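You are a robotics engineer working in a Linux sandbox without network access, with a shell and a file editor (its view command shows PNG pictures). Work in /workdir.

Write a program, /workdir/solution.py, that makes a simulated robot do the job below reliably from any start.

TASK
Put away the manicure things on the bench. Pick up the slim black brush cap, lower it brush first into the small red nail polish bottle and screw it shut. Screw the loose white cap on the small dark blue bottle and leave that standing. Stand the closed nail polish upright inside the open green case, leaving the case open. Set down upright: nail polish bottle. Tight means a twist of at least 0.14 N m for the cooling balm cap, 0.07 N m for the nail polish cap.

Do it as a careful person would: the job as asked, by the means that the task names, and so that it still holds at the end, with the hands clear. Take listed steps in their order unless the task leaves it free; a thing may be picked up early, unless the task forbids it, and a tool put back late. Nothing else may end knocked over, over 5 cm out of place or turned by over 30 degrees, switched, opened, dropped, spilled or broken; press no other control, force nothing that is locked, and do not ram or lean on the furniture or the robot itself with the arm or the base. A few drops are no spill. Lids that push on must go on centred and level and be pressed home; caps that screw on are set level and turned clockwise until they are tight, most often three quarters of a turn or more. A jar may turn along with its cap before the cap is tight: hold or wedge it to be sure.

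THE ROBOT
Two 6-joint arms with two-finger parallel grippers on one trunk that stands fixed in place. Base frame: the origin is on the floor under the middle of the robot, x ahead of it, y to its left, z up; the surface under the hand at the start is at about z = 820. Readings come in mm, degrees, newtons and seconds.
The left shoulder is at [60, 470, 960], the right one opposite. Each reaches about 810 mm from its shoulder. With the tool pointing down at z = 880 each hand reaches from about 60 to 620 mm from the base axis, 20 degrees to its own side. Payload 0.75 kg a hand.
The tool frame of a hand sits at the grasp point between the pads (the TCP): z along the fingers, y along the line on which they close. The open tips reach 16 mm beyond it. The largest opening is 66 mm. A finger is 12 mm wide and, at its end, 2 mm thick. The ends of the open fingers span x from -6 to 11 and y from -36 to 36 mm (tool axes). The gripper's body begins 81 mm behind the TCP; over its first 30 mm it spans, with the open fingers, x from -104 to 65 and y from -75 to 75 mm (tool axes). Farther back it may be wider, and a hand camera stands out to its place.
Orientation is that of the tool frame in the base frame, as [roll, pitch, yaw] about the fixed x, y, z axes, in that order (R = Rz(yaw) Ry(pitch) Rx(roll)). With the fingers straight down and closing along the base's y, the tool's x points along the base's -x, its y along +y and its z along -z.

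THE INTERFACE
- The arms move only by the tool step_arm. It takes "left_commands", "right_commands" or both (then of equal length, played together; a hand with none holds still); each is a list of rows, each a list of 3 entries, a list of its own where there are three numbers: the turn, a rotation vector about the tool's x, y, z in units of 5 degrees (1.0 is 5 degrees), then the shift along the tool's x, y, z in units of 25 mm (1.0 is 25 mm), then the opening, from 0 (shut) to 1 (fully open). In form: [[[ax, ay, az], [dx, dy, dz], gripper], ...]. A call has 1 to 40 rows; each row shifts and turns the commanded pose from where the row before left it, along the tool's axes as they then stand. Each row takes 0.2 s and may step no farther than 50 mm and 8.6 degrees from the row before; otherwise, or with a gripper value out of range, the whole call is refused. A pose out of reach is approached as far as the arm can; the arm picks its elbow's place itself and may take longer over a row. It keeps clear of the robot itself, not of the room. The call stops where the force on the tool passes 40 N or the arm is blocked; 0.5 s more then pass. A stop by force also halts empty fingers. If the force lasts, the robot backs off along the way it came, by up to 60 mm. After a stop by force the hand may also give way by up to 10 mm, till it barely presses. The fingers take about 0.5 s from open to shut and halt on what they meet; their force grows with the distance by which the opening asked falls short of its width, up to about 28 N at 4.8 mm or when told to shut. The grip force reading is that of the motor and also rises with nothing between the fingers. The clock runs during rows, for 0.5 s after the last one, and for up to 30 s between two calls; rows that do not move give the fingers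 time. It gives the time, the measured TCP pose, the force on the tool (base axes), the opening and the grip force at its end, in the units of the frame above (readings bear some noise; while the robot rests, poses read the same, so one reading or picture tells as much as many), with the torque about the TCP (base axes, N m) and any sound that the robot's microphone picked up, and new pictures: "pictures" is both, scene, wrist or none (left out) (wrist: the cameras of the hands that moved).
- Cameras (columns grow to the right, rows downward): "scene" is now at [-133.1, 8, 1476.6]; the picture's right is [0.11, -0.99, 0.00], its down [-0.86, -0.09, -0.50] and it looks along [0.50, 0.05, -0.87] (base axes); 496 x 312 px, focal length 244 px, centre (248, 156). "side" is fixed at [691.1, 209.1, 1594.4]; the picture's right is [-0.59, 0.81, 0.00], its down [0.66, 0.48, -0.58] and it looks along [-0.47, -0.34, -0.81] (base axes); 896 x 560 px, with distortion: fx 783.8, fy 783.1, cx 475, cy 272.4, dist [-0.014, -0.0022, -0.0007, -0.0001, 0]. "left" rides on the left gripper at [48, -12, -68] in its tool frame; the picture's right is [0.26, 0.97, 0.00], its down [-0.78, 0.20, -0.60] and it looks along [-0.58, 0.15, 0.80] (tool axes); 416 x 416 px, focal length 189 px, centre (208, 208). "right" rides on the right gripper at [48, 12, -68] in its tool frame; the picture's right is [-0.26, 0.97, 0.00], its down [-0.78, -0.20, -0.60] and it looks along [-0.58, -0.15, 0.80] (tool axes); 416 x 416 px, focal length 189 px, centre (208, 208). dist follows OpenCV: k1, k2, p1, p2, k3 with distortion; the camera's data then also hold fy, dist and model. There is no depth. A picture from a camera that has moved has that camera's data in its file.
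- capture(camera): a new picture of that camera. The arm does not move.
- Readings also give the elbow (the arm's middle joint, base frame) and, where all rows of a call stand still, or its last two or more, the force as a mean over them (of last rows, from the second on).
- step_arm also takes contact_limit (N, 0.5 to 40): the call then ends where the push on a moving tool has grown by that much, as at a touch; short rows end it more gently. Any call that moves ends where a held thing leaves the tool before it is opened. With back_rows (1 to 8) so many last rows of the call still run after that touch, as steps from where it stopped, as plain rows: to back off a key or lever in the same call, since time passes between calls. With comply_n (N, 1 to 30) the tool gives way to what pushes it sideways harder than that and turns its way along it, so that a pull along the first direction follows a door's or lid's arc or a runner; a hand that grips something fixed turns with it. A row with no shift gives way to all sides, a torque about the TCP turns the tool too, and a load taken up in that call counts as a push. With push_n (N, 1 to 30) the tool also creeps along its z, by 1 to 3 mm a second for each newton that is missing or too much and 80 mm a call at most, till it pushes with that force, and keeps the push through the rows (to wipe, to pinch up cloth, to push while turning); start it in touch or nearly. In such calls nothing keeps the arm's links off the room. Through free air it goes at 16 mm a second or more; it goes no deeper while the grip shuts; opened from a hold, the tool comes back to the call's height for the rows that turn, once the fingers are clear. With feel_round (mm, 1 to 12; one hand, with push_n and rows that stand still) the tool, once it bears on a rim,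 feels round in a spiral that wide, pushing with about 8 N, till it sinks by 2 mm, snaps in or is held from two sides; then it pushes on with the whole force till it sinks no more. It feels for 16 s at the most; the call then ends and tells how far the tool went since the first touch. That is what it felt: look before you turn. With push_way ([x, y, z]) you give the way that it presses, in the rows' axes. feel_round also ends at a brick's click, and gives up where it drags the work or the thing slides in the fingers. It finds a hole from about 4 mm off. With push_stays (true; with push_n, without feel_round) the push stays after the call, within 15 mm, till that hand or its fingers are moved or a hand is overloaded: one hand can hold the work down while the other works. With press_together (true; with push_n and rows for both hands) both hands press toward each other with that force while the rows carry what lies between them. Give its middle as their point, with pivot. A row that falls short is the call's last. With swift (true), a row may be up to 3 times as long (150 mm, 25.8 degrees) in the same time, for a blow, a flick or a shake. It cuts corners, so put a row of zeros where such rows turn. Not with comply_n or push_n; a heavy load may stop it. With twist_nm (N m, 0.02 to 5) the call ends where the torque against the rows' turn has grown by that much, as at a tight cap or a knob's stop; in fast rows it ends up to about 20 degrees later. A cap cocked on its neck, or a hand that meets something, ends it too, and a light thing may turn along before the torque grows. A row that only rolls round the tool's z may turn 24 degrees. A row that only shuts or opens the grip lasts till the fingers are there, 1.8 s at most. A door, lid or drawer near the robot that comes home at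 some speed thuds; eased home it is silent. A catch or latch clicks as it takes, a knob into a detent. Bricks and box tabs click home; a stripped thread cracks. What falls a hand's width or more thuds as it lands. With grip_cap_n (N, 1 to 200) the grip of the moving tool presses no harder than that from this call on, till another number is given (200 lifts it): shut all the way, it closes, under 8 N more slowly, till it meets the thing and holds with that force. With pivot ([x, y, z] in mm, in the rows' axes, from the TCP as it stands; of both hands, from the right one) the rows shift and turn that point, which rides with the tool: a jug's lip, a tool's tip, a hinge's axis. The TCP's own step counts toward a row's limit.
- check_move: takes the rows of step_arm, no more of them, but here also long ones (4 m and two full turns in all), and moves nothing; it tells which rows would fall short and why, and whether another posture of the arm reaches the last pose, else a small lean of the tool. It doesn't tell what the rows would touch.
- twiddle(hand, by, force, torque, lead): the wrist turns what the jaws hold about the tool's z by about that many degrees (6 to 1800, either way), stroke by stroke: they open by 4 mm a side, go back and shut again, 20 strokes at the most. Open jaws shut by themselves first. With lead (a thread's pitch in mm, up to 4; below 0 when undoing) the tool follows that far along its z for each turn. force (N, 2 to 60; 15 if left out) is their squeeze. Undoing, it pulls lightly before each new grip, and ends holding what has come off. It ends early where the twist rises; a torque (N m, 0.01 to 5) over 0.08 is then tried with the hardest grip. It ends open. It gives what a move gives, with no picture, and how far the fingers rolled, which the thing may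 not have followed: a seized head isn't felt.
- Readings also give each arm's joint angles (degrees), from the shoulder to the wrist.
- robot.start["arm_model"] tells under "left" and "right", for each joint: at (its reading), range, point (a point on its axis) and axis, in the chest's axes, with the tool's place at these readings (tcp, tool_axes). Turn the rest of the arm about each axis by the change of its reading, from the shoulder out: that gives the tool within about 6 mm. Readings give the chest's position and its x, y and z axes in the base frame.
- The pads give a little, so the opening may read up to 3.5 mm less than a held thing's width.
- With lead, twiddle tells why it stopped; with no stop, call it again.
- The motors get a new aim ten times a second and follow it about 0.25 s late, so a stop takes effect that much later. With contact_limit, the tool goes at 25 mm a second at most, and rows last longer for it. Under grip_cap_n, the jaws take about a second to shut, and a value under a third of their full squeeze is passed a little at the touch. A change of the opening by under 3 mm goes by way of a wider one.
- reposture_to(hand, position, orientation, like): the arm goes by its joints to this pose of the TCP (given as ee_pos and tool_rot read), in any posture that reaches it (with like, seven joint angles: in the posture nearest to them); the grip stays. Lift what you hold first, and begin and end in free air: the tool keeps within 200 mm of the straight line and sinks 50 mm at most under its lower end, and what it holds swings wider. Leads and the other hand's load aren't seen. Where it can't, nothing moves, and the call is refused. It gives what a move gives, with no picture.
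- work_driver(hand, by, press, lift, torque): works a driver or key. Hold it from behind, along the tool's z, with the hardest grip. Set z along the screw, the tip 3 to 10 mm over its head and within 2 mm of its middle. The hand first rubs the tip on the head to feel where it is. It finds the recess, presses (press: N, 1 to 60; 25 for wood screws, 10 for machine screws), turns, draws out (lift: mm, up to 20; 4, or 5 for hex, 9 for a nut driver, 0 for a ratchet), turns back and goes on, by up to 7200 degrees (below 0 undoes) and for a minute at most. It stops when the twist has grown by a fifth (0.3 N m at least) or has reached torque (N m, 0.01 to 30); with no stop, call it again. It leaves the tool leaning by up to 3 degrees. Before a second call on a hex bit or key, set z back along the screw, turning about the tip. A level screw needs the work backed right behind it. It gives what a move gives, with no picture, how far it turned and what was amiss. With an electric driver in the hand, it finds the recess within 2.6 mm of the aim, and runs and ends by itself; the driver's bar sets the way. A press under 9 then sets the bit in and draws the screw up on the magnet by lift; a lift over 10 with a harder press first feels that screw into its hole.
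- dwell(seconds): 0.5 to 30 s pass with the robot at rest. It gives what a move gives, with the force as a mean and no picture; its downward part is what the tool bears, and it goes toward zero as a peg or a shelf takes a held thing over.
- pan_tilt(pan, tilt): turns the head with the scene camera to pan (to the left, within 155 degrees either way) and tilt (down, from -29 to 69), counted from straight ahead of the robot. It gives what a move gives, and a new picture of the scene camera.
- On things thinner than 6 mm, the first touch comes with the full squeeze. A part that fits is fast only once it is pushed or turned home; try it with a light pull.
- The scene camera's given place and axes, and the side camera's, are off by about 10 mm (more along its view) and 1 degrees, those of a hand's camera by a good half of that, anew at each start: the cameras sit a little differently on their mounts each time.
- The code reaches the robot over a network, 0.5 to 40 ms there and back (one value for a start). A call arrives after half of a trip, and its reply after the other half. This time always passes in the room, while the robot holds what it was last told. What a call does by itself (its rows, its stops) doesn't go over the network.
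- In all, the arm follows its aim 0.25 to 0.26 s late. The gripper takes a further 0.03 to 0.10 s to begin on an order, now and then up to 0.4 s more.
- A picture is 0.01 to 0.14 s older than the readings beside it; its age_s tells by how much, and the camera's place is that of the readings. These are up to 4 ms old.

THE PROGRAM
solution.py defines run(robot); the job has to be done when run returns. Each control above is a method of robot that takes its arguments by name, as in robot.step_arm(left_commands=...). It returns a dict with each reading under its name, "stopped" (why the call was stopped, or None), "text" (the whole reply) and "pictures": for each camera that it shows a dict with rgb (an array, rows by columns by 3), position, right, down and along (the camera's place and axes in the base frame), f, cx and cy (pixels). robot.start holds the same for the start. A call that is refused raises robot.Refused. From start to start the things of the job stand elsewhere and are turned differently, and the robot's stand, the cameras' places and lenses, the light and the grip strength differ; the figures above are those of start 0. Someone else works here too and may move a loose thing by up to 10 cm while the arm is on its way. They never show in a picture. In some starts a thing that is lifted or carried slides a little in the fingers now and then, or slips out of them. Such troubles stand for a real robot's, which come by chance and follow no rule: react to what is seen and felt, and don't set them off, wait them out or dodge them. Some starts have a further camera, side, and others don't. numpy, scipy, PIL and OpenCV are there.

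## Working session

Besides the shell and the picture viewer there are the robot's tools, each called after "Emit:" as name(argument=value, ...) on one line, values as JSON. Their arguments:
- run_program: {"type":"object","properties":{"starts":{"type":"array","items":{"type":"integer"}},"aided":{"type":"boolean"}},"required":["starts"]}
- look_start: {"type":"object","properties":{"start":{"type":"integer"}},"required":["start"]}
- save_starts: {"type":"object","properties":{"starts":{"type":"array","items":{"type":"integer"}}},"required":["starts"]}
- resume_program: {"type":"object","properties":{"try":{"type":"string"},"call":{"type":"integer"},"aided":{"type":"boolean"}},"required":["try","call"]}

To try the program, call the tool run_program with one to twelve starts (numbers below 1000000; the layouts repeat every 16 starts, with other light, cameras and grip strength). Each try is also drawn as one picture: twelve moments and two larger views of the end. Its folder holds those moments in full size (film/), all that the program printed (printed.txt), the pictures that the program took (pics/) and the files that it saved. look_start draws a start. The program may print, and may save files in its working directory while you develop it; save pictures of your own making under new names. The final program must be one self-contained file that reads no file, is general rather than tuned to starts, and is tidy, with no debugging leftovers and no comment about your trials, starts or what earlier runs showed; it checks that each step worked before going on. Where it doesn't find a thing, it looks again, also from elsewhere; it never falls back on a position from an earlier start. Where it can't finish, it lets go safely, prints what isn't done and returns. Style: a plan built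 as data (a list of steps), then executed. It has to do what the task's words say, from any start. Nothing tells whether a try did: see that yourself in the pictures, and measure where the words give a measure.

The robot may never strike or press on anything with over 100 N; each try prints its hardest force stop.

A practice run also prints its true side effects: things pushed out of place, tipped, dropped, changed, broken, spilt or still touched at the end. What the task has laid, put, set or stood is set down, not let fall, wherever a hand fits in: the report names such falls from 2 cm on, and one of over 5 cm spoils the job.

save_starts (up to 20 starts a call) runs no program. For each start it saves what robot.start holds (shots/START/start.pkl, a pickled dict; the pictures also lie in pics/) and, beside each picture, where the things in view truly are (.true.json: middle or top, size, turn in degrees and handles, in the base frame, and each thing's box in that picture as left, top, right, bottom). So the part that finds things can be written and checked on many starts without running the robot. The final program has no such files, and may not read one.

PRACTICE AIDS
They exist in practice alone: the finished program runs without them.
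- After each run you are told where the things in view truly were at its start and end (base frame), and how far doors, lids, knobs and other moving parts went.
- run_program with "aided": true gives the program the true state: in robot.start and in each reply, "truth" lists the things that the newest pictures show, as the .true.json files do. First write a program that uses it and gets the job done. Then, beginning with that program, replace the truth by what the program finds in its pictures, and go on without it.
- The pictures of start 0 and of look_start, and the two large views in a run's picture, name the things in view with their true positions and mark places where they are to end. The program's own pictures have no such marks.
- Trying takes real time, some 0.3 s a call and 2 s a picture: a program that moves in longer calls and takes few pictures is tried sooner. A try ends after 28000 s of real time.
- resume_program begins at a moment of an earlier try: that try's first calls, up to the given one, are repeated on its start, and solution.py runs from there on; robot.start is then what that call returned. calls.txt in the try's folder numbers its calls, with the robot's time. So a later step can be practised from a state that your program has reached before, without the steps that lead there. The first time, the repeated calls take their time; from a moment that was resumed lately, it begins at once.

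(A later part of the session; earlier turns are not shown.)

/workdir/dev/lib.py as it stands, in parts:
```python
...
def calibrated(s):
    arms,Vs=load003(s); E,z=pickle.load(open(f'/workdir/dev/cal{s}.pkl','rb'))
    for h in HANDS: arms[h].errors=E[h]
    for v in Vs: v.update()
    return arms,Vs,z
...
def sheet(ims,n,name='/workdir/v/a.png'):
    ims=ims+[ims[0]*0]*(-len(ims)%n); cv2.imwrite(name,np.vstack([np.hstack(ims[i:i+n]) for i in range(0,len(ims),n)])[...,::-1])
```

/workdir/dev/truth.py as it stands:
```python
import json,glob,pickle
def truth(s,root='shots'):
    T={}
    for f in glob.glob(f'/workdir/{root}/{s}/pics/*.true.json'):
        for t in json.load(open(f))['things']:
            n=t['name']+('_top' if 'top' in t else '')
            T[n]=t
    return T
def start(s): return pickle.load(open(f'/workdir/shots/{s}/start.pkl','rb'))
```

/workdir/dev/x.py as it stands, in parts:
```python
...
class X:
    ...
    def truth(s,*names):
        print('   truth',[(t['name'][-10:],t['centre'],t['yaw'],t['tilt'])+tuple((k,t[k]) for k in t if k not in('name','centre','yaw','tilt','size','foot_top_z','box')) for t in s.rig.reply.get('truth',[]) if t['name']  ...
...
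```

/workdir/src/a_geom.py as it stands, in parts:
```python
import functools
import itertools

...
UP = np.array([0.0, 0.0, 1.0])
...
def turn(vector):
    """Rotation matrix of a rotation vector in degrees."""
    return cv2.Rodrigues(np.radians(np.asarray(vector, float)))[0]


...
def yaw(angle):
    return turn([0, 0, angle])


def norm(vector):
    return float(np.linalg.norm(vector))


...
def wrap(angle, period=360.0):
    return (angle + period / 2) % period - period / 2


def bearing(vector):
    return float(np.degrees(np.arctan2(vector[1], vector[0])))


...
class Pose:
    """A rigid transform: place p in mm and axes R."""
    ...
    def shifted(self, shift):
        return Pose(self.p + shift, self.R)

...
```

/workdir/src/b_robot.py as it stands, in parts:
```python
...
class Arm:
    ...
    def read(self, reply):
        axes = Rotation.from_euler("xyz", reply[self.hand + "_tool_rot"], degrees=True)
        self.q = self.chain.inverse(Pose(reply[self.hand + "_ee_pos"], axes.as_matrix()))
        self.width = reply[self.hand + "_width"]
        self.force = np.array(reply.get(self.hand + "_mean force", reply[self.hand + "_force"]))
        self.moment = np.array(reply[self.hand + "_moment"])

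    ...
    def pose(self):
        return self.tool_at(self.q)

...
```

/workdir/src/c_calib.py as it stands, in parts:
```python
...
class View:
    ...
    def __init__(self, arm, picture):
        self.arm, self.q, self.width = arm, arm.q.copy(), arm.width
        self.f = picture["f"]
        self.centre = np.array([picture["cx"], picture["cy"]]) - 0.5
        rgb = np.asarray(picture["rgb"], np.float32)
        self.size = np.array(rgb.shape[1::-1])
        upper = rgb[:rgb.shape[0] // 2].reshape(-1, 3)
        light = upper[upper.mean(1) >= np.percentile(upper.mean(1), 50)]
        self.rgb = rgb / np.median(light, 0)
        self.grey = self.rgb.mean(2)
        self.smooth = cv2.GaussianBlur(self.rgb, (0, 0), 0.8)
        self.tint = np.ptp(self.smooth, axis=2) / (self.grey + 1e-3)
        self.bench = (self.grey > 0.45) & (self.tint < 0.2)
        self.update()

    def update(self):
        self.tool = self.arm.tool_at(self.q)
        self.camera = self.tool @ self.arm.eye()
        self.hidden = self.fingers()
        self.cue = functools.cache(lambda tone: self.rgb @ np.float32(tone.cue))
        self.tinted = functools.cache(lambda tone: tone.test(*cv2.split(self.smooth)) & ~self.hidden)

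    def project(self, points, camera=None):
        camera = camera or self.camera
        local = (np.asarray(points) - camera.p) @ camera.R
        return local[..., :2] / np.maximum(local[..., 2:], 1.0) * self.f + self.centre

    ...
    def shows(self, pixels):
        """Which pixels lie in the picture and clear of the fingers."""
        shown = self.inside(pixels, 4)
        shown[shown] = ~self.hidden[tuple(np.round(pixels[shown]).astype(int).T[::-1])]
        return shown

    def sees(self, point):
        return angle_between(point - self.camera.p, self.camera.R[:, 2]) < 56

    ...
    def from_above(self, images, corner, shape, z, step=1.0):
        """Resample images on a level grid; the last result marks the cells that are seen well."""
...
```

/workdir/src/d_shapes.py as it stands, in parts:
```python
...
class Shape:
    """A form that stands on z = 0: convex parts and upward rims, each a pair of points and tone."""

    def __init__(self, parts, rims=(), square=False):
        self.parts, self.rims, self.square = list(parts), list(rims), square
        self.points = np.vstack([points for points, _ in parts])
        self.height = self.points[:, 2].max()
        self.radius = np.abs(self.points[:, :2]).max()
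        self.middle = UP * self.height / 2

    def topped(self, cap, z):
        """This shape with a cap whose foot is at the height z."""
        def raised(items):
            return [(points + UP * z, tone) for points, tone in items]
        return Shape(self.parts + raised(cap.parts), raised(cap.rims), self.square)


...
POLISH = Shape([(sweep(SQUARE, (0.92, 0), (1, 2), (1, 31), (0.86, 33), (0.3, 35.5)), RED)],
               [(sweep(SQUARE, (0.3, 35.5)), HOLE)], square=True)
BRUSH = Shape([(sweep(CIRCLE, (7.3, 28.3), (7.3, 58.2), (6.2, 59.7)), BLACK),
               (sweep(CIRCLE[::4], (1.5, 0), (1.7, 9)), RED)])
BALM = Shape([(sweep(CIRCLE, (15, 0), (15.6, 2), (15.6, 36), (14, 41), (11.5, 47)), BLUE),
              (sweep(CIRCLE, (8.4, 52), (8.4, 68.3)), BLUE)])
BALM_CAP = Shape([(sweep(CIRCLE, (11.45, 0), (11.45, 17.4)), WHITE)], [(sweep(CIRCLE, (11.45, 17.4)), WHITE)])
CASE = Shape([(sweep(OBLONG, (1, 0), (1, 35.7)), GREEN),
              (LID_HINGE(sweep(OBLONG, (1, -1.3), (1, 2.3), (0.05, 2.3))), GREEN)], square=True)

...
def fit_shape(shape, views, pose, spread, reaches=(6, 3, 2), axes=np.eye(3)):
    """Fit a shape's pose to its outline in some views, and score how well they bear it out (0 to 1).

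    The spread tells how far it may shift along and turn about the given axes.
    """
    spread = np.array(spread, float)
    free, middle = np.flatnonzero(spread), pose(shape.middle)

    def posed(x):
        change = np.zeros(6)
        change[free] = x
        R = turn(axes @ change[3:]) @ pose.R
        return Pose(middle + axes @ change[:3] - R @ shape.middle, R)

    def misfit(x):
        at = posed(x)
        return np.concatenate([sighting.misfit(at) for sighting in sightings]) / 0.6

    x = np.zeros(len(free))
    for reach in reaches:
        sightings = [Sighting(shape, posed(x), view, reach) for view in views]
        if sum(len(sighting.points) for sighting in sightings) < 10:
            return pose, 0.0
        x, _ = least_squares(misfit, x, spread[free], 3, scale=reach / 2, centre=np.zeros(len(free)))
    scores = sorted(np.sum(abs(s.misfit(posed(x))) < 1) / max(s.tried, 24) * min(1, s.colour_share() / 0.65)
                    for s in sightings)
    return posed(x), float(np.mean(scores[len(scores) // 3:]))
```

View /workdir/v/a.png

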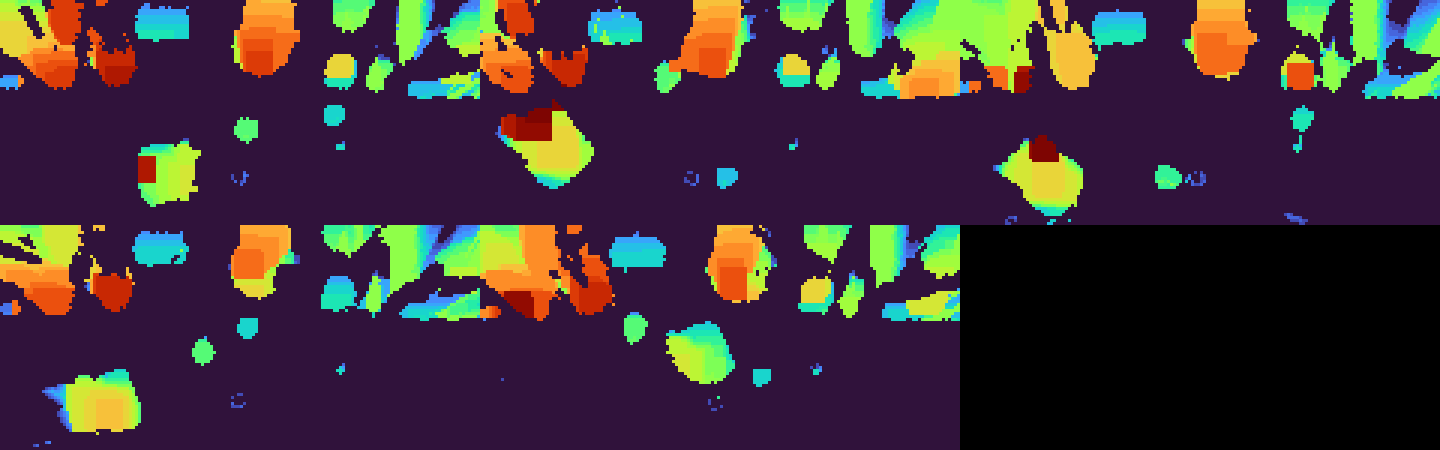

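```bash
cd /workdir
cat > src/e_world.py <<'EOF'


# ------------------------------------------------------ what is on the bench

OPEN, CAPPED, SCREWED, TIGHT = range(4)
ON_BENCH = [10, 10, 0.4, 0, 0, 15]  # how far a resting thing's fit may shift and turn
SEEN = 0.45  # the score from which a fit counts as the thing

# Where the fingers take a thing: the height on its axis, the width there, and whether it has flats.
Grip = collections.namedtuple("Grip", "height width square")


class Thing:
    """One of the job's things. It rests at a pose, or an arm holds it."""

    def __init__(self, name, shape, grip=None, foot=0.0):
        self.name, self.shape, self.grip, self.foot = name, shape, grip, foot
        self.pose = self.arm = self.in_hand = None

    @property
    def grips(self):
        return [self.grip]

    @property
    def upright(self):
        return self.pose.R[2, 2] > 0.95


class Bottle(Thing):
    """A bottle, which takes in its cap once that is on: the cap's foot is then at the height seat."""

    def __init__(self, name, shape, grip, cap, seat, torque):
        super().__init__(name, shape, grip)
        self.cap, self.seat, self.torque = cap, seat, torque
        self.bare, self.closed = shape, shape.topped(cap.shape, seat)
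        self.cap_grip = cap.grip._replace(height=cap.grip.height + seat)
        self.stage = OPEN

    def reach_stage(self, stage):
        self.stage, self.shape = stage, self.closed if stage > OPEN else self.bare

    @property
    def grips(self):
        return [self.grip] + [self.cap_grip] * (self.stage >= SCREWED)


def best_views(views, point, count=4):
    """The nearest views that show a point."""
    showing = [view for view in views if view.sees(point) and view.shows(view.project([point]))[0]]
    return sorted(showing, key=lambda view: norm(view.camera.p - point))[:count]


def likely_places(views, tone, size, z):
    """Places on the level z where the views agree on a blob of this tone and size, best first."""
    corner, cells, step = np.array([200.0, -500.0]), (334, 160), 3.0
    votes, seen = np.zeros((2,) + cells, np.float32)
    for view in views:
        blob, hidden, near = view.from_above([view.blobs(tone), view.hidden], corner, cells, z, step)
        votes += blob * near
        seen += near * (1 - hidden)
    votes /= np.maximum(seen, 1)
    blobs = cv2.GaussianBlur(votes, (0, 0), size / step / 2) - cv2.GaussianBlur(votes, (0, 0), size / step * 1.3)
    rows, columns = np.nonzero((blobs == cv2.dilate(blobs, np.ones((7, 7)))) & (blobs > 0.02))
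    order = np.argsort(-blobs[rows, columns])
    return [np.r_[corner + step * np.array([columns[i], rows[i]]), z] for i in order]


def find(shape, views, bench, fallen=False, near=None):
    """Search some views for a shape that stands on the bench, or lies on it; gives its pose and score."""
    core, tone = shape.parts[0]
    middle = UP * (core[:, 2].min() + core[:, 2].max()) / 2
    if fallen:
        rests = [Pose(UP * shape.radius, yaw(angle) @ turn([0, 90, 0])) for angle in range(0, 360, 30)]
    else:
        rests = [Pose(R=yaw(angle)) for angle in range(0, shape.period, 30)]
    places = likely_places(views, tone, shape.radius, bench + rests[0](middle)[2])
    places = [place for place in places if near is None or norm((place - near)[:2]) < 300]
    coarse = 14 if shape.radius > 30 else 6
    best = None, 0.0
    for place in places[:6]:
        nearest = best_views(views, place)
        starts = [rest.shifted(place - rest(middle)) for rest in rests]
        fits = [fit_shape(shape, nearest[:2], start, ON_BENCH, (coarse, coarse, 4)) for start in starts]
        fit = fit_shape(shape, nearest, max(fits, key=lambda fit: fit[1])[0], ON_BENCH, (3, 2))
        best = max(best, fit, key=lambda fit: fit[1])
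    return best


def clutter_cells(views, bench, things, step=6.0):
    """The spots of the bench that are taken by anything but the job's things."""
    corner, cells = np.array([280.0, -500.0]), (168, 72)
    bare, seen = np.zeros((2,) + cells)
    for view in views:
        known = np.uint8(view.hidden)
        for thing in things:
            if view.sees(thing.pose.p):
                pixels = np.int32(view.project(thing.pose(thing.shape.points)))
                cv2.fillConvexPoly(known, cv2.convexHull(pixels), 1)
        known = cv2.dilate(known, np.ones((9, 9)))
        plain = cv2.morphologyEx(np.uint8((view.grey > 0.72) & (view.tint < 0.12) & (view.rough < 0.08)),
                                 cv2.MORPH_OPEN, np.ones((7, 7)))
        plain, known, near = view.from_above([plain, known], corner, cells, bench + 3, step)
        bare += plain * near * (known == 0)
        seen += near * (known == 0)
    taken = np.uint8((seen >= 2) & (bare < np.minimum(1.5, 0.3 * seen)))
    _, labels, stats, _ = cv2.connectedComponentsWithStats(taken)
    spots = corner + step * np.argwhere(taken & (stats[labels, cv2.CC_STAT_AREA] >= 6))[:, ::-1]
    own = cKDTree(np.vstack([thing.pose(thing.shape.points)[:, :2] for thing in things]))
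    return spots[own.query(spots)[0] > 16]
EOF
python - <<'EOF'
s=open('/workdir/src/c_calib.py').read()
s=s.replace('''        self.bench = (self.grey > 0.45)''','''        self.rough = cv2.morphologyEx(self.smooth.mean(2), cv2.MORPH_GRADIENT, np.ones((3, 3)))
        self.bench = (self.grey > 0.45)''')
s=s.replace('''        self.cue = functools.cache(lambda tone: self.rgb @ np.float32(tone.cue))
        self.tinted = functools.cache(lambda tone: tone.test(*cv2.split(self.smooth)) & ~self.hidden)
''','''        self.cues, self.masks = {}, {}

    def cue(self, tone):
        if tone not in self.cues:
            self.cues[tone] = self.rgb @ np.float32(tone.cue)
        return self.cues[tone]

    def tinted(self, tone):
        if tone not in self.masks:
            self.masks[tone] = tone.test(*cv2.split(self.smooth)) & ~self.hidden
        return self.masks[tone]

    def blobs(self, tone):
        """The pixels that speak for a thing of this tone; a white one shows by its edges alone."""
        if not tone.either_way:
            return self.tinted(tone)
        return cv2.erode(np.uint8(self.tinted(tone)), np.ones((9, 9))) * np.clip(self.rough / 0.05 - 0.7, 0, 1)
''')
open('/workdir/src/c_calib.py','w').write(s)
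s=open('/workdir/src/a_geom.py').read()
s=s.replace("import functools\n","import collections\n")
open('/workdir/src/a_geom.py','w').write(s)
s=open('/workdir/src/d_shapes.py').read()
s=s.replace('''each a pair of points and tone."""

    def __init__(self, parts, rims=(), square=False):
        self.parts, self.rims, self.square = list(parts), list(rims), square''','''each a pair of points and tone.

    It looks the same after a turn by its period, in degrees; that of a round one is 1.
    """

    def __init__(self, parts, rims=(), period=1):
        self.parts, self.rims, self.period = list(parts), list(rims), period''')
s=s.replace("raised(cap.rims), self.square)","raised(cap.rims), self.period)").replace("HOLE)], square=True)","HOLE)], period=90)").replace("GREEN)], square=True)","GREEN)], period=360)")
s=s.replace('''    spread = np.array(spread, float)
''','''    spread = np.array(spread, float)
    if shape.period == 1:
        spread[3:] *= abs(pose.R[:, 2] @ axes) < 0.95
''')
open('/workdir/src/d_shapes.py','w').write(s)
EOF
cat > dev/a15.py <<'EOF'
exec(open('/workdir/dev/lib.py').read())
N={'nail polish bottle':POLISH,'nail polish cap':BRUSH,'cooling balm bottle':BALM,'cooling balm cap':BALM_CAP,'travel soap case':CASE}
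_f=fit_shape; LOG=[]
def fit_shape(sh,vs,p,sp,re=(6,3,2),**k):
    r=_f(sh,vs,p,sp,re,**k)
    if re==(3,2): LOG.append(r[1])
    return r
ims=[]
for s in (0,6,10,12,14):
    arms,Vs,z=calibrated(s); V=[v for v in Vs if v.tag in ('survey','roll')]; V=V[:10]+V[10::2][:3]+V[11::2][:3]; T=truth(s); things=[]
    for n,sh in N.items():
        t=time.time(); LOG.clear(); p,sc=find(sh,V,z); th=Thing(n,sh); th.pose=p; things.append(th)
        print(s,n[-11:],(p.p[:2]-T[n]['centre'][:2]).round(1),'%.0f'%wrap(bearing(p.R[:,0])-T[n]['yaw'],sh.period),np.round(LOG,2),'%.1fs'%(time.time()-t))
    C=clutter_cells(V,z,things); im=np.full((240,500,3),255,np.uint8)
    for c in C: cv2.circle(im,(int(250-c[1]/2),int(360-c[0]/2)),2,(0,0,0),-1)
    for th in things:
        for c in th.pose(th.shape.points): im[int(np.clip(360-c[0]/2,0,239)),int(250-c[1]/2)]=(255,0,0)
    ims.append(im)
sheet(ims,3)
EOF
python dev/a15.py
```

```text
0 lish bottle [-1.3 -3.7] -3 [0.95 0.05 0.05 0.04 0.05 0.04] 0.4s
0  polish cap [-1.8 -3.1] 0 [0.22 0.84 0.09 0.12 0.04 0.12] 0.2s
0 balm bottle [ 0.4 -3.2] 0 [0.59 0.73 0.   0.  ] 0.1s
0 ng balm cap [ 329.5 -200.9] 0 [0.53 0.45 0.51 0.49 0.34 0.27] 0.2s
0 l soap case [ 2.6 -2.5] -1 [0.78 0.01] 0.4s
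6 lish bottle [-1.1  2.2] -3 [0.91 0.03 0.03 0.03 0.03] 0.2s
6  polish cap [-1.5  2.2] 0 [0.03 0.   0.72 0.01 0.02 0.13] 0.1s
6 balm bottle [-1.7  1.7] 0 [0.77 0.54 0.54 0.25 0.03 0.  ] 0.2s
6 ng balm cap [ 256.3 -482.9] 0 [0.33 0.39 0.47 0.34 0.5  0.34] 0.2s
6 l soap case [12.3 14.7] -178 [0.15] 0.3s
10 lish bottle [-2.  2.] 1 [0.88 0.03 0.04 0.04 0.03 0.05] 0.3s
10  polish cap [-2.2  1.7] 0 [0.82 0.09 0.02 0.04 0.08 0.16] 0.2s
10 balm bottle [-2.8  1.4] 0 [0.6] 0.1s
10 ng balm cap [ 331.2 -206.1] 0 [0.34 0.63 0.29 0.32 0.31 0.4 ] 0.2s
10 l soap case [18.5  5.7] 91 [0.3  0.03] 0.4s
12 lish bottle [3.6 0.2] 3 [0.96 0.03 0.02 0.02 0.02 0.03] 0.2s
12  polish cap [ 4.  -0.4] 0 [0.84 0.16 0.03 0.04 0.11 0.14] 0.2s
12 balm bottle [3.4 0.4] 0 [0.63 0.51] 0.1s
12 ng balm cap [ 334.4 -209.3] 0 [0.56 0.35 0.26 0.22 0.48 0.23] 0.2s
12 l soap case [-5.6 23.5] 12 [0.12] 0.3s
14 lish bottle [-0.9  5.2] 2 [0.99 0.05 0.05 0.06 0.04] 0.2s
14  polish cap [-0.4  5.3] 0 [0.86 0.13 0.1  0.09 0.07 0.  ] 0.2s
14 balm bottle [-2.6  5.3] 0 [0.86 0.29 0.02 0.   0.03] 0.2s
14 ng balm cap [ 334.7 -204.8] 0 [0.42 0.45 0.62 0.2  0.42 0.33] 0.2s
14 l soap case [-2.1  5.3] 1 [0.61 0.01] 0.5s
```

```bash
cd /workdir && ls -la . src dev && wc -l src/*.py
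```

```text
.:
total 80
drwxr-xr-x  9 agent agent  4096 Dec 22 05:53 .
drwxr-xr-x 22 root  root   4096 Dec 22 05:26 ..
drwxr-xr-x  3 agent agent  4096 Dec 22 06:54 dev
drwxr-xr-x  2 agent agent  4096 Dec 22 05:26 pics
drwxr-xr-x 17 agent agent  4096 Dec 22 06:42 runs
drwxr-xr-x 18 agent agent  4096 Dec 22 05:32 shots
-rw-r--r--  1 agent agent 37500 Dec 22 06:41 solution.py
drwxr-xr-x  2 agent agent  4096 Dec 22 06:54 src
drwxr-xr-x  3 agent agent  4096 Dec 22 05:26 start0
drwxr-xr-x  2 agent agent  4096 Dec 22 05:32 v

dev:
total 327764
drwxr-xr-x 3 agent agent     4096 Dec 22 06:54 .
drwxr-xr-x 9 agent agent     4096 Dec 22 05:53 ..
drwxr-xr-x 2 agent agent     4096 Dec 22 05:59 __pycache__
-rw-r--r-- 1 agent agent      632 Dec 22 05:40 a1.py
-rw-r--r-- 1 agent agent      868 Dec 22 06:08 a10.py
-rw-r--r-- 1 agent agent      622 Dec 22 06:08 a11.py
-rw-r--r-- 1 agent agent      608 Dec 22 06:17 a12.py
-rw-r--r-- 1 agent agent      841 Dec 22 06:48 a13.py
-rw-r--r-- 1 agent agent     1899 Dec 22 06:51 a14.py
-rw-r--r-- 1 agent agent     1072 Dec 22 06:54 a15.py
-rw-r--r-- 1 agent agent     1282 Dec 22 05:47 a2.py
-rw-r--r-- 1 agent agent     3943 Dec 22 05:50 a3.py
-rw-r--r-- 1 agent agent     2057 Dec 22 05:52 a4.py
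-rw-r--r-- 1 agent agent     2197 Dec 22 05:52 a5.py
-rw-r--r-- 1 agent agent      949 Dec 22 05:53 a6.py
-rw-r--r-- 1 agent agent      862 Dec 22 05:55 a7.py
-rw-r--r-- 1 agent agent      771 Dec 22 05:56 a8.py
-rw-r--r-- 1 agent agent     3288 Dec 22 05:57 a9.py
-rw-r--r-- 1 agent agent     4641 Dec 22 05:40 ba.py
-rw-r--r-- 1 agent agent 67065309 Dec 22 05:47 ba0.pkl
-rw-r--r-- 1 agent agent 67015754 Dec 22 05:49 ba10.pkl
-rw-r--r-- 1 agent agent 67012816 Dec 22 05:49 ba12.pkl
-rw-r--r-- 1 agent agent 67090579 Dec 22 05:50 ba14.pkl
-rw-r--r-- 1 agent agent 67028869 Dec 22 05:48 ba6.pkl
-rw-r--r-- 1 agent agent     2815 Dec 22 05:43 base.py
-rw-r--r-- 1 agent agent      501 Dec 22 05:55 cal0.pkl
-rw-r--r-- 1 agent agent      501 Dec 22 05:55 cal10.pkl
-rw-r--r-- 1 agent agent      501 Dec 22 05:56 cal12.pkl
-rw-r--r-- 1 agent agent      501 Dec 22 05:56 cal14.pkl
-rw-r--r-- 1 agent agent      501 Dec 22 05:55 cal6.pkl
-rw-r--r-- 1 agent agent     1225 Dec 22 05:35 e1.py
-rw-r--r-- 1 agent agent     2520 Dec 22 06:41 e10.py
-rw-r--r-- 1 agent agent     1198 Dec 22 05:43 e2.py
-rw-r--r-- 1 agent agent     1312 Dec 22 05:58 e3.py
-rw-r--r-- 1 agent agent     1011 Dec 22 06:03 e4.py
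-rw-r--r-- 1 agent agent      701 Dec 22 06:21 e5.py
-rw-r--r-- 1 agent agent      872 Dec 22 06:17 e6.py
-rw-r--r-- 1 agent agent     1218 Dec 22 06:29 e7.py
-rw-r--r-- 1 agent agent      850 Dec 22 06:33 e8.py
-rw-r--r-- 1 agent agent     1826 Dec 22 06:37 e9.py
-rw-r--r-- 1 agent agent     5557 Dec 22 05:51 he.pkl
-rw-r--r-- 1 agent agent     1793 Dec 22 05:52 he4.pkl
-rw-r--r-- 1 agent agent   122541 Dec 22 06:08 id0.pkl
-rw-r--r-- 1 agent agent    52206 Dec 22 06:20 id1.pkl
-rw-r--r-- 1 agent agent    24340 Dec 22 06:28 id2.pkl
-rw-r--r-- 1 agent agent     1321 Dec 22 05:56 lib.py
-rwxr-xr-x 1 agent agent      268 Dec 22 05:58 mk.sh
-rw-r--r-- 1 agent agent     5703 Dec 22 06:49 old_d_shapes.py
-rw-r--r-- 1 agent agent     3252 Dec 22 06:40 s0_air.pkl
-rw-r--r-- 1 agent agent     3218 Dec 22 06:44 s0_blue.pkl
-rw-r--r-- 1 agent agent     3182 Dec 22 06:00 s0_cal.pkl
-rw-r--r-- 1 agent agent     3218 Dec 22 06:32 s0_in.pkl
-rw-r--r-- 1 agent agent     3182 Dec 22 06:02 s0_over.pkl
-rw-r--r-- 1 agent agent      336 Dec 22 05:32 truth.py
-rw-r--r-- 1 agent agent     3073 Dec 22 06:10 x.py

src:
total 56
drwxr-xr-x 2 agent agent  4096 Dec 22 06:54 .
drwxr-xr-x 9 agent agent  4096 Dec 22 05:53 ..
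-rw-r--r-- 1 agent agent  5024 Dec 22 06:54 a_geom.py
-rw-r--r-- 1 agent agent  7917 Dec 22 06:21 b_robot.py
-rw-r--r-- 1 agent agent 13180 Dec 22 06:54 c_calib.py
-rw-r--r-- 1 agent agent  8052 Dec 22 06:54 d_shapes.py
-rw-r--r-- 1 agent agent  5030 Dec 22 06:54 e_world.py
  144 src/a_geom.py
  176 src/b_robot.py
  262 src/c_calib.py
  168 src/d_shapes.py
  109 src/e_world.py
  859 total
```

```bash
cd /workdir && cat src/a_geom.py src/b_robot.py
```

```text
import collections
import itertools

import cv2
import numpy as np
from scipy.ndimage import map_coordinates
from scipy.spatial import cKDTree
from scipy.spatial.transform import Rotation

HANDS = ("left", "right")
UP = np.array([0.0, 0.0, 1.0])
DOWN = np.diag([-1.0, 1.0, -1.0])


class Trouble(Exception):
    """A step did not work out."""


# ------------------------------------------------------------------ geometry

def turn(vector):
    """Rotation matrix of a rotation vector in degrees."""
    return cv2.Rodrigues(np.radians(np.asarray(vector, float)))[0]


def turn_of(matrix):
    return Rotation.from_matrix(matrix).as_rotvec(degrees=True)


def yaw(angle):
    return turn([0, 0, angle])


def norm(vector):
    return float(np.linalg.norm(vector))


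def unit(vector):
    return np.asarray(vector, float) / (norm(vector) + 1e-12)


def wrap(angle, period=360.0):
    return (angle + period / 2) % period - period / 2


def bearing(vector):
    return float(np.degrees(np.arctan2(vector[1], vector[0])))


def angle_between(a, b):
    return float(np.degrees(np.arctan2(norm(np.cross(a, b)), np.dot(a, b))))


def swing(a, b):
    """The shortest rotation that takes direction a to direction b."""
    return turn(unit(np.cross(a, b)) * angle_between(a, b))


class Pose:
    """A rigid transform: place p in mm and axes R."""

    def __init__(self, p=(0, 0, 0), R=None):
        self.p = np.array(p, float)
        self.R = np.eye(3) if R is None else np.array(R, float)

    def __matmul__(self, other):
        return Pose(self.p + self.R @ other.p, self.R @ other.R)

    def __call__(self, points):
        return np.asarray(points, float) @ self.R.T + self.p

    def inverse(self):
        return Pose(-self.R.T @ self.p, self.R.T)

    def shifted(self, shift):
        return Pose(self.p + shift, self.R)

    def toward(self, other, part):
        return Pose(self.p + part * (other.p - self.p),
                    self.R @ turn(part * turn_of(self.R.T @ other.R)))


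def least_squares(residuals, x, spread, rounds=4, scale=2.0, centre=None):
    """Robust Gauss-Newton fit with a Gaussian prior; gives the fit and its covariance."""
    x = np.array(x, float)
    spread = np.asarray(spread, float)
    centre = x.copy() if centre is None else centre
    for _ in range(rounds):
        r = residuals(x)
        J = np.stack([(residuals(x + 1e-3 * e) - r) / 1e-3 for e in np.eye(len(x))], 1)
        w = 1 / (1 + (r / scale) ** 2)
        H = J.T @ (J * w[:, None]) + np.diag(spread ** -2)
        x = x - np.linalg.solve(H, J.T @ (w * r) + (x - centre) / spread ** 2)
    return x, np.linalg.inv(H)


# ---------------------------------------------------------------- kinematics

class Chain:
    """The six joints of one arm: waist, shoulder, elbow and a spherical wrist."""

    def __init__(self, model, chest):
        used = [j for j, axis in enumerate(model["axis"]) if norm(axis) > 0.5]
        self.used = used
        points = np.array(model["point"])[used] + chest
        self.limits = np.array(model["range"])[used]
        self.shoulder = points[1]
        self.upper = norm(points[2] - points[1])
        self.fore = norm(points[4] - points[2])
        self.hand = norm(np.array(model["tcp"]) + chest - points[4])
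        self.sense = np.sign(model["axis"][used[0]][2])
        rise = (points[2] - points[1])[2] / self.upper
        ahead = np.cross(model["axis"][used[1]], UP) @ (points[2] - points[1])
        self.crook = np.sign(ahead) * np.degrees(np.arccos(rise)) - model["at"][used[1]]

    def links(self, q):
        """The elbow's place, the wrist's place and the tool's pose at joint angles q."""
        s = self.sense
        R = yaw(s * q[0])
        elbow = self.shoulder + R @ turn([0, q[1] + self.crook, 0])[:, 2] * self.upper
        R = R @ turn([0, q[1] + q[2], 0])
        wrist = elbow + R[:, 2] * self.fore
        R = R @ yaw(s * q[3]) @ turn([0, q[4], 0]) @ yaw(s * q[5])
        return elbow, wrist, Pose(wrist + R[:, 2] * self.hand, R)

    def forward(self, q):
        return self.links(q)[2]

    def stretch(self, pose):
        """How far the wrist is from the arm's full stretch, in mm."""
        return self.upper + self.fore - norm(pose.p - pose.R[:, 2] * self.hand - self.shoulder)

    def inverse(self, pose):
        """Joint angles for a pose, elbow up and wrist bent down."""
        d = pose.p - pose.R[:, 2] * self.hand - self.shoulder
        a, b, c = self.upper, self.fore, min(norm(d), self.upper + self.fore - 0.01)
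        heading = bearing(d)
        bend = np.degrees(np.arccos(np.clip((c * c - a * a - b * b) / (2 * a * b), -1, 1)))
        lean = angle_between(d, UP) - np.degrees(np.arcsin(b * np.sin(np.radians(bend)) / c))
        W = (yaw(heading) @ turn([0, lean + bend, 0])).T @ pose.R
        s = self.sense
        return np.array([s * heading, lean - self.crook, bend + self.crook,
                         s * bearing(W[:, 2]), angle_between(W[:, 2], UP),
                         s * bearing([-W[2, 0], W[2, 1]])])


# ----------------------------------------------------------------- the robot

FULL_OPEN = 66.0
JOINT_LAG = np.array([0.06, 0.60, 0.20, 0.07, 0.12, 0.15])  # degrees lost to friction
JOINT_FINE = np.array([0.06, 0.06, 0.1, 0.04, 0.04, 0.4])  # degrees not worth a move


class Arm:
    """One arm with its calibration: joint offsets, sag and the hand camera's mount."""

    def __init__(self, hand, start):
        self.hand = hand
        self.side = 1.0 if hand == "left" else -1.0
        self.chain = Chain(start["arm_model"][hand], np.round(start["chest position"]))
        self.errors = np.zeros(len(CALIBRATION_SPREAD))
        self.read(start)
        self.slack = np.zeros(6)
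        self.grip = self.width
        picture = start["pictures"][hand]
        axes = np.c_[picture["right"], picture["down"], picture["along"]]
        camera = Pose(picture["position"], Rotation.from_matrix(axes).as_matrix())
        self.mount = self.chain.forward(self.q).inverse() @ camera

    def read(self, reply):
        axes = Rotation.from_euler("xyz", reply[self.hand + "_tool_rot"], degrees=True)
        self.q = self.chain.inverse(Pose(reply[self.hand + "_ee_pos"], axes.as_matrix()))
        self.width = reply[self.hand + "_width"]
        self.force = np.array(reply.get(self.hand + "_mean force", reply[self.hand + "_force"]))
        self.moment = np.array(reply[self.hand + "_moment"])

    def offsets(self, q, errors=None):
        """What has to be added to the read joint angles q to get the true ones."""
        e = self.errors if errors is None else errors
        fore, hand = np.sin(np.radians([q[1] + q[2], q[1] + q[2] + q[4]]))
        bracket = np.radians(q[5])
        sag = [0, e[12] * np.sin(np.radians(q[1])), e[13] * (fore - 1),
               e[14] * np.sin(bracket), e[15] * hand + e[16] * np.cos(bracket), 0]
        return e[:6] + sag

    def tool_at(self, q, errors=None):
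        return self.chain.forward(q + self.offsets(q, errors))

    def eye(self, errors=None):
        """The camera's pose in the tool frame."""
        e = self.errors if errors is None else errors
        return Pose(self.mount.p + e[6:9], turn(e[9:12]) @ self.mount.R)

    @property
    def pose(self):
        return self.tool_at(self.q)

    @property
    def aim(self):
        """The joint angles that the motors are pulling toward."""
        return self.q + self.slack

    def joints_for(self, pose):
        """The joint readings at which the tool truly has this pose."""
        q = self.chain.inverse(pose)
        q = q - self.offsets(q - self.errors[:6])
        q[5] = wrap(q[5])
        return q

    def reaches(self, pose, spare=8.0):
        q = self.joints_for(pose)
        low, high = self.chain.limits.T
        return (self.chain.stretch(pose) > spare and q[4] > 14 and abs(q[3]) < 75
                and bool(np.all((q > low + 6) & (q < high - 6))))

    def heading(self, place):
        return bearing(np.asarray(place)[:2] - self.chain.shoulder[:2])

    def facing(self, place, lean=0.0, roll=0.0, swerve=0.0):
        """A pose at a place, fingers down, leaning away from the shoulder and rolled clockwise."""
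        return Pose(place, yaw(self.heading(place) + swerve) @ turn([0, -lean, 0]) @ DOWN @ yaw(roll))

    def path(self, q, speed):
        """Joint aims along a straight line from the present aim to q, one for each row."""
        plain = np.array([1, 1, 1, 1, 1, 0])
        a, b = self.chain.forward(self.aim * plain), self.chain.forward(q * plain)
        degrees = norm(turn_of(a.R.T @ b.R)) + abs(q[5] - self.aim[5])
        rows = int(max(norm(b.p - a.p) / (0.2 * speed), degrees / 8.0)) + 1
        aims = []
        for part in np.arange(1, rows + 1) / rows:
            roll = self.chain.sense * (self.aim[5] + part * (q[5] - self.aim[5]))
            aim = self.chain.inverse(a.toward(b, part) @ Pose(R=yaw(roll)))
            aims.append(aim)
        return aims

    def rows(self, aims):
        """Rows for step_arm that pass through these aims, and the slack that they leave in the joints."""
        rows, last, q = [], self.chain.forward(self.aim), self.q
        for aim in aims:
            pose = self.chain.forward(aim)
            step = last.inverse() @ pose
            rows.append([list(turn_of(step.R) / 5), list(step.p / 25),
                         float(np.clip(self.grip / FULL_OPEN, 0, 1))])
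            last, q = pose, np.clip(q, aim - JOINT_LAG, aim + JOINT_LAG)
        return rows, aims[-1] - q


class Rig:
    """Both arms, moved in true coordinates."""

    def __init__(self, robot):
        self.robot = robot
        self.arms = {hand: Arm(hand, robot.start) for hand in HANDS}
        self.reply = robot.start

    def note(self, reply):
        self.reply = reply
        for arm in self.arms.values():
            arm.read(reply)
        return reply

    def play(self, paths, rest=0, **options):
        """Play joint aims for one or both arms; gives why it stopped, or None."""
        length = max(len(aims) for aims in paths.values()) + rest
        paths = {arm: arm.rows(aims + [aims[-1]] * (length - len(aims))) for arm, aims in paths.items()}
        for first in range(0, length, 40):
            commands = {arm.hand + "_commands": rows[first:first + 40] for arm, (rows, _) in paths.items()}
            stopped = self.note(self.robot.step_arm(**commands, **options))["stopped"]
            if stopped:
                break
        for arm, (_, slack) in paths.items():
            arm.slack = slack * (not stopped)
        return stopped

    def drive(self, goals, speed=120.0, rest=0, **options):
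        """Move to {arm: joint readings}, allowing for each joint's friction."""
        paths = {}
        for arm, q in goals.items():
            way = q - arm.q
            aim = np.where(abs(way) > JOINT_FINE, q + JOINT_LAG * np.sign(way), arm.aim)
            paths[arm] = arm.path(aim, speed)
        return self.play(paths, rest, **options)

    def move(self, goals, speed=120.0, rest=1):
        """Move through free air to {arm: pose}."""
        stopped = self.drive({arm: arm.joints_for(pose) for arm, pose in goals.items()}, speed, rest)
        if stopped:
            raise Trouble("the arm was stopped: " + stopped)

    def shift(self, arm, shift, point=(0, 0, 0), level=False, speed=40.0, **options):
        """Shift a point of the tool without turning the aim; if level, the height is left to itself."""
        aim, goal, step = arm.chain.forward(arm.aim), arm.pose(point) + shift, np.zeros(3)
        for _ in range(25):
            q = arm.chain.inverse(aim.shifted(step))
            reached = arm.tool_at(np.clip(arm.q, q - JOINT_LAG, q + JOINT_LAG))
            step += 0.7 * (goal - reached(point)) * [1, 1, not level]
        return self.play({arm: arm.path(arm.chain.inverse(aim.shifted(step)), speed)}, **options)

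    def settle(self, arm, pose, within=0.5, point=(0, 0, 0), speed=120.0, height=1.0, tries=12):
        """Move until a point of the tool lies so near to where the pose puts it."""
        self.log = []
        for n in range(tries):
            off, askew = pose(point) - arm.pose(point), norm(turn_of(arm.pose.R.T @ pose.R))
            self.log.append(np.r_[yaw(-arm.heading(pose.p)) @ off, askew])
            if norm(off) > 40 or askew > (1.0 if n < 2 else 2.5):
                self.move({arm: pose}, speed)
            elif norm(off[:2]) > within or abs(off[2]) > height:
                self.shift(arm, off, point, level=abs(off[2]) < height, speed=speed)
            else:
                break
        self.tries = n
        return norm((arm.pose(point) - pose(point))[:2])

    def set_grip(self, arm, width, rest=1, **options):
        arm.grip = width
        return self.play({arm: [arm.aim]}, rest, **options)

    def look(self, arm):
        reply = self.robot.capture(camera=arm.hand)
        return View(arm, reply["pictures"][arm.hand])
```

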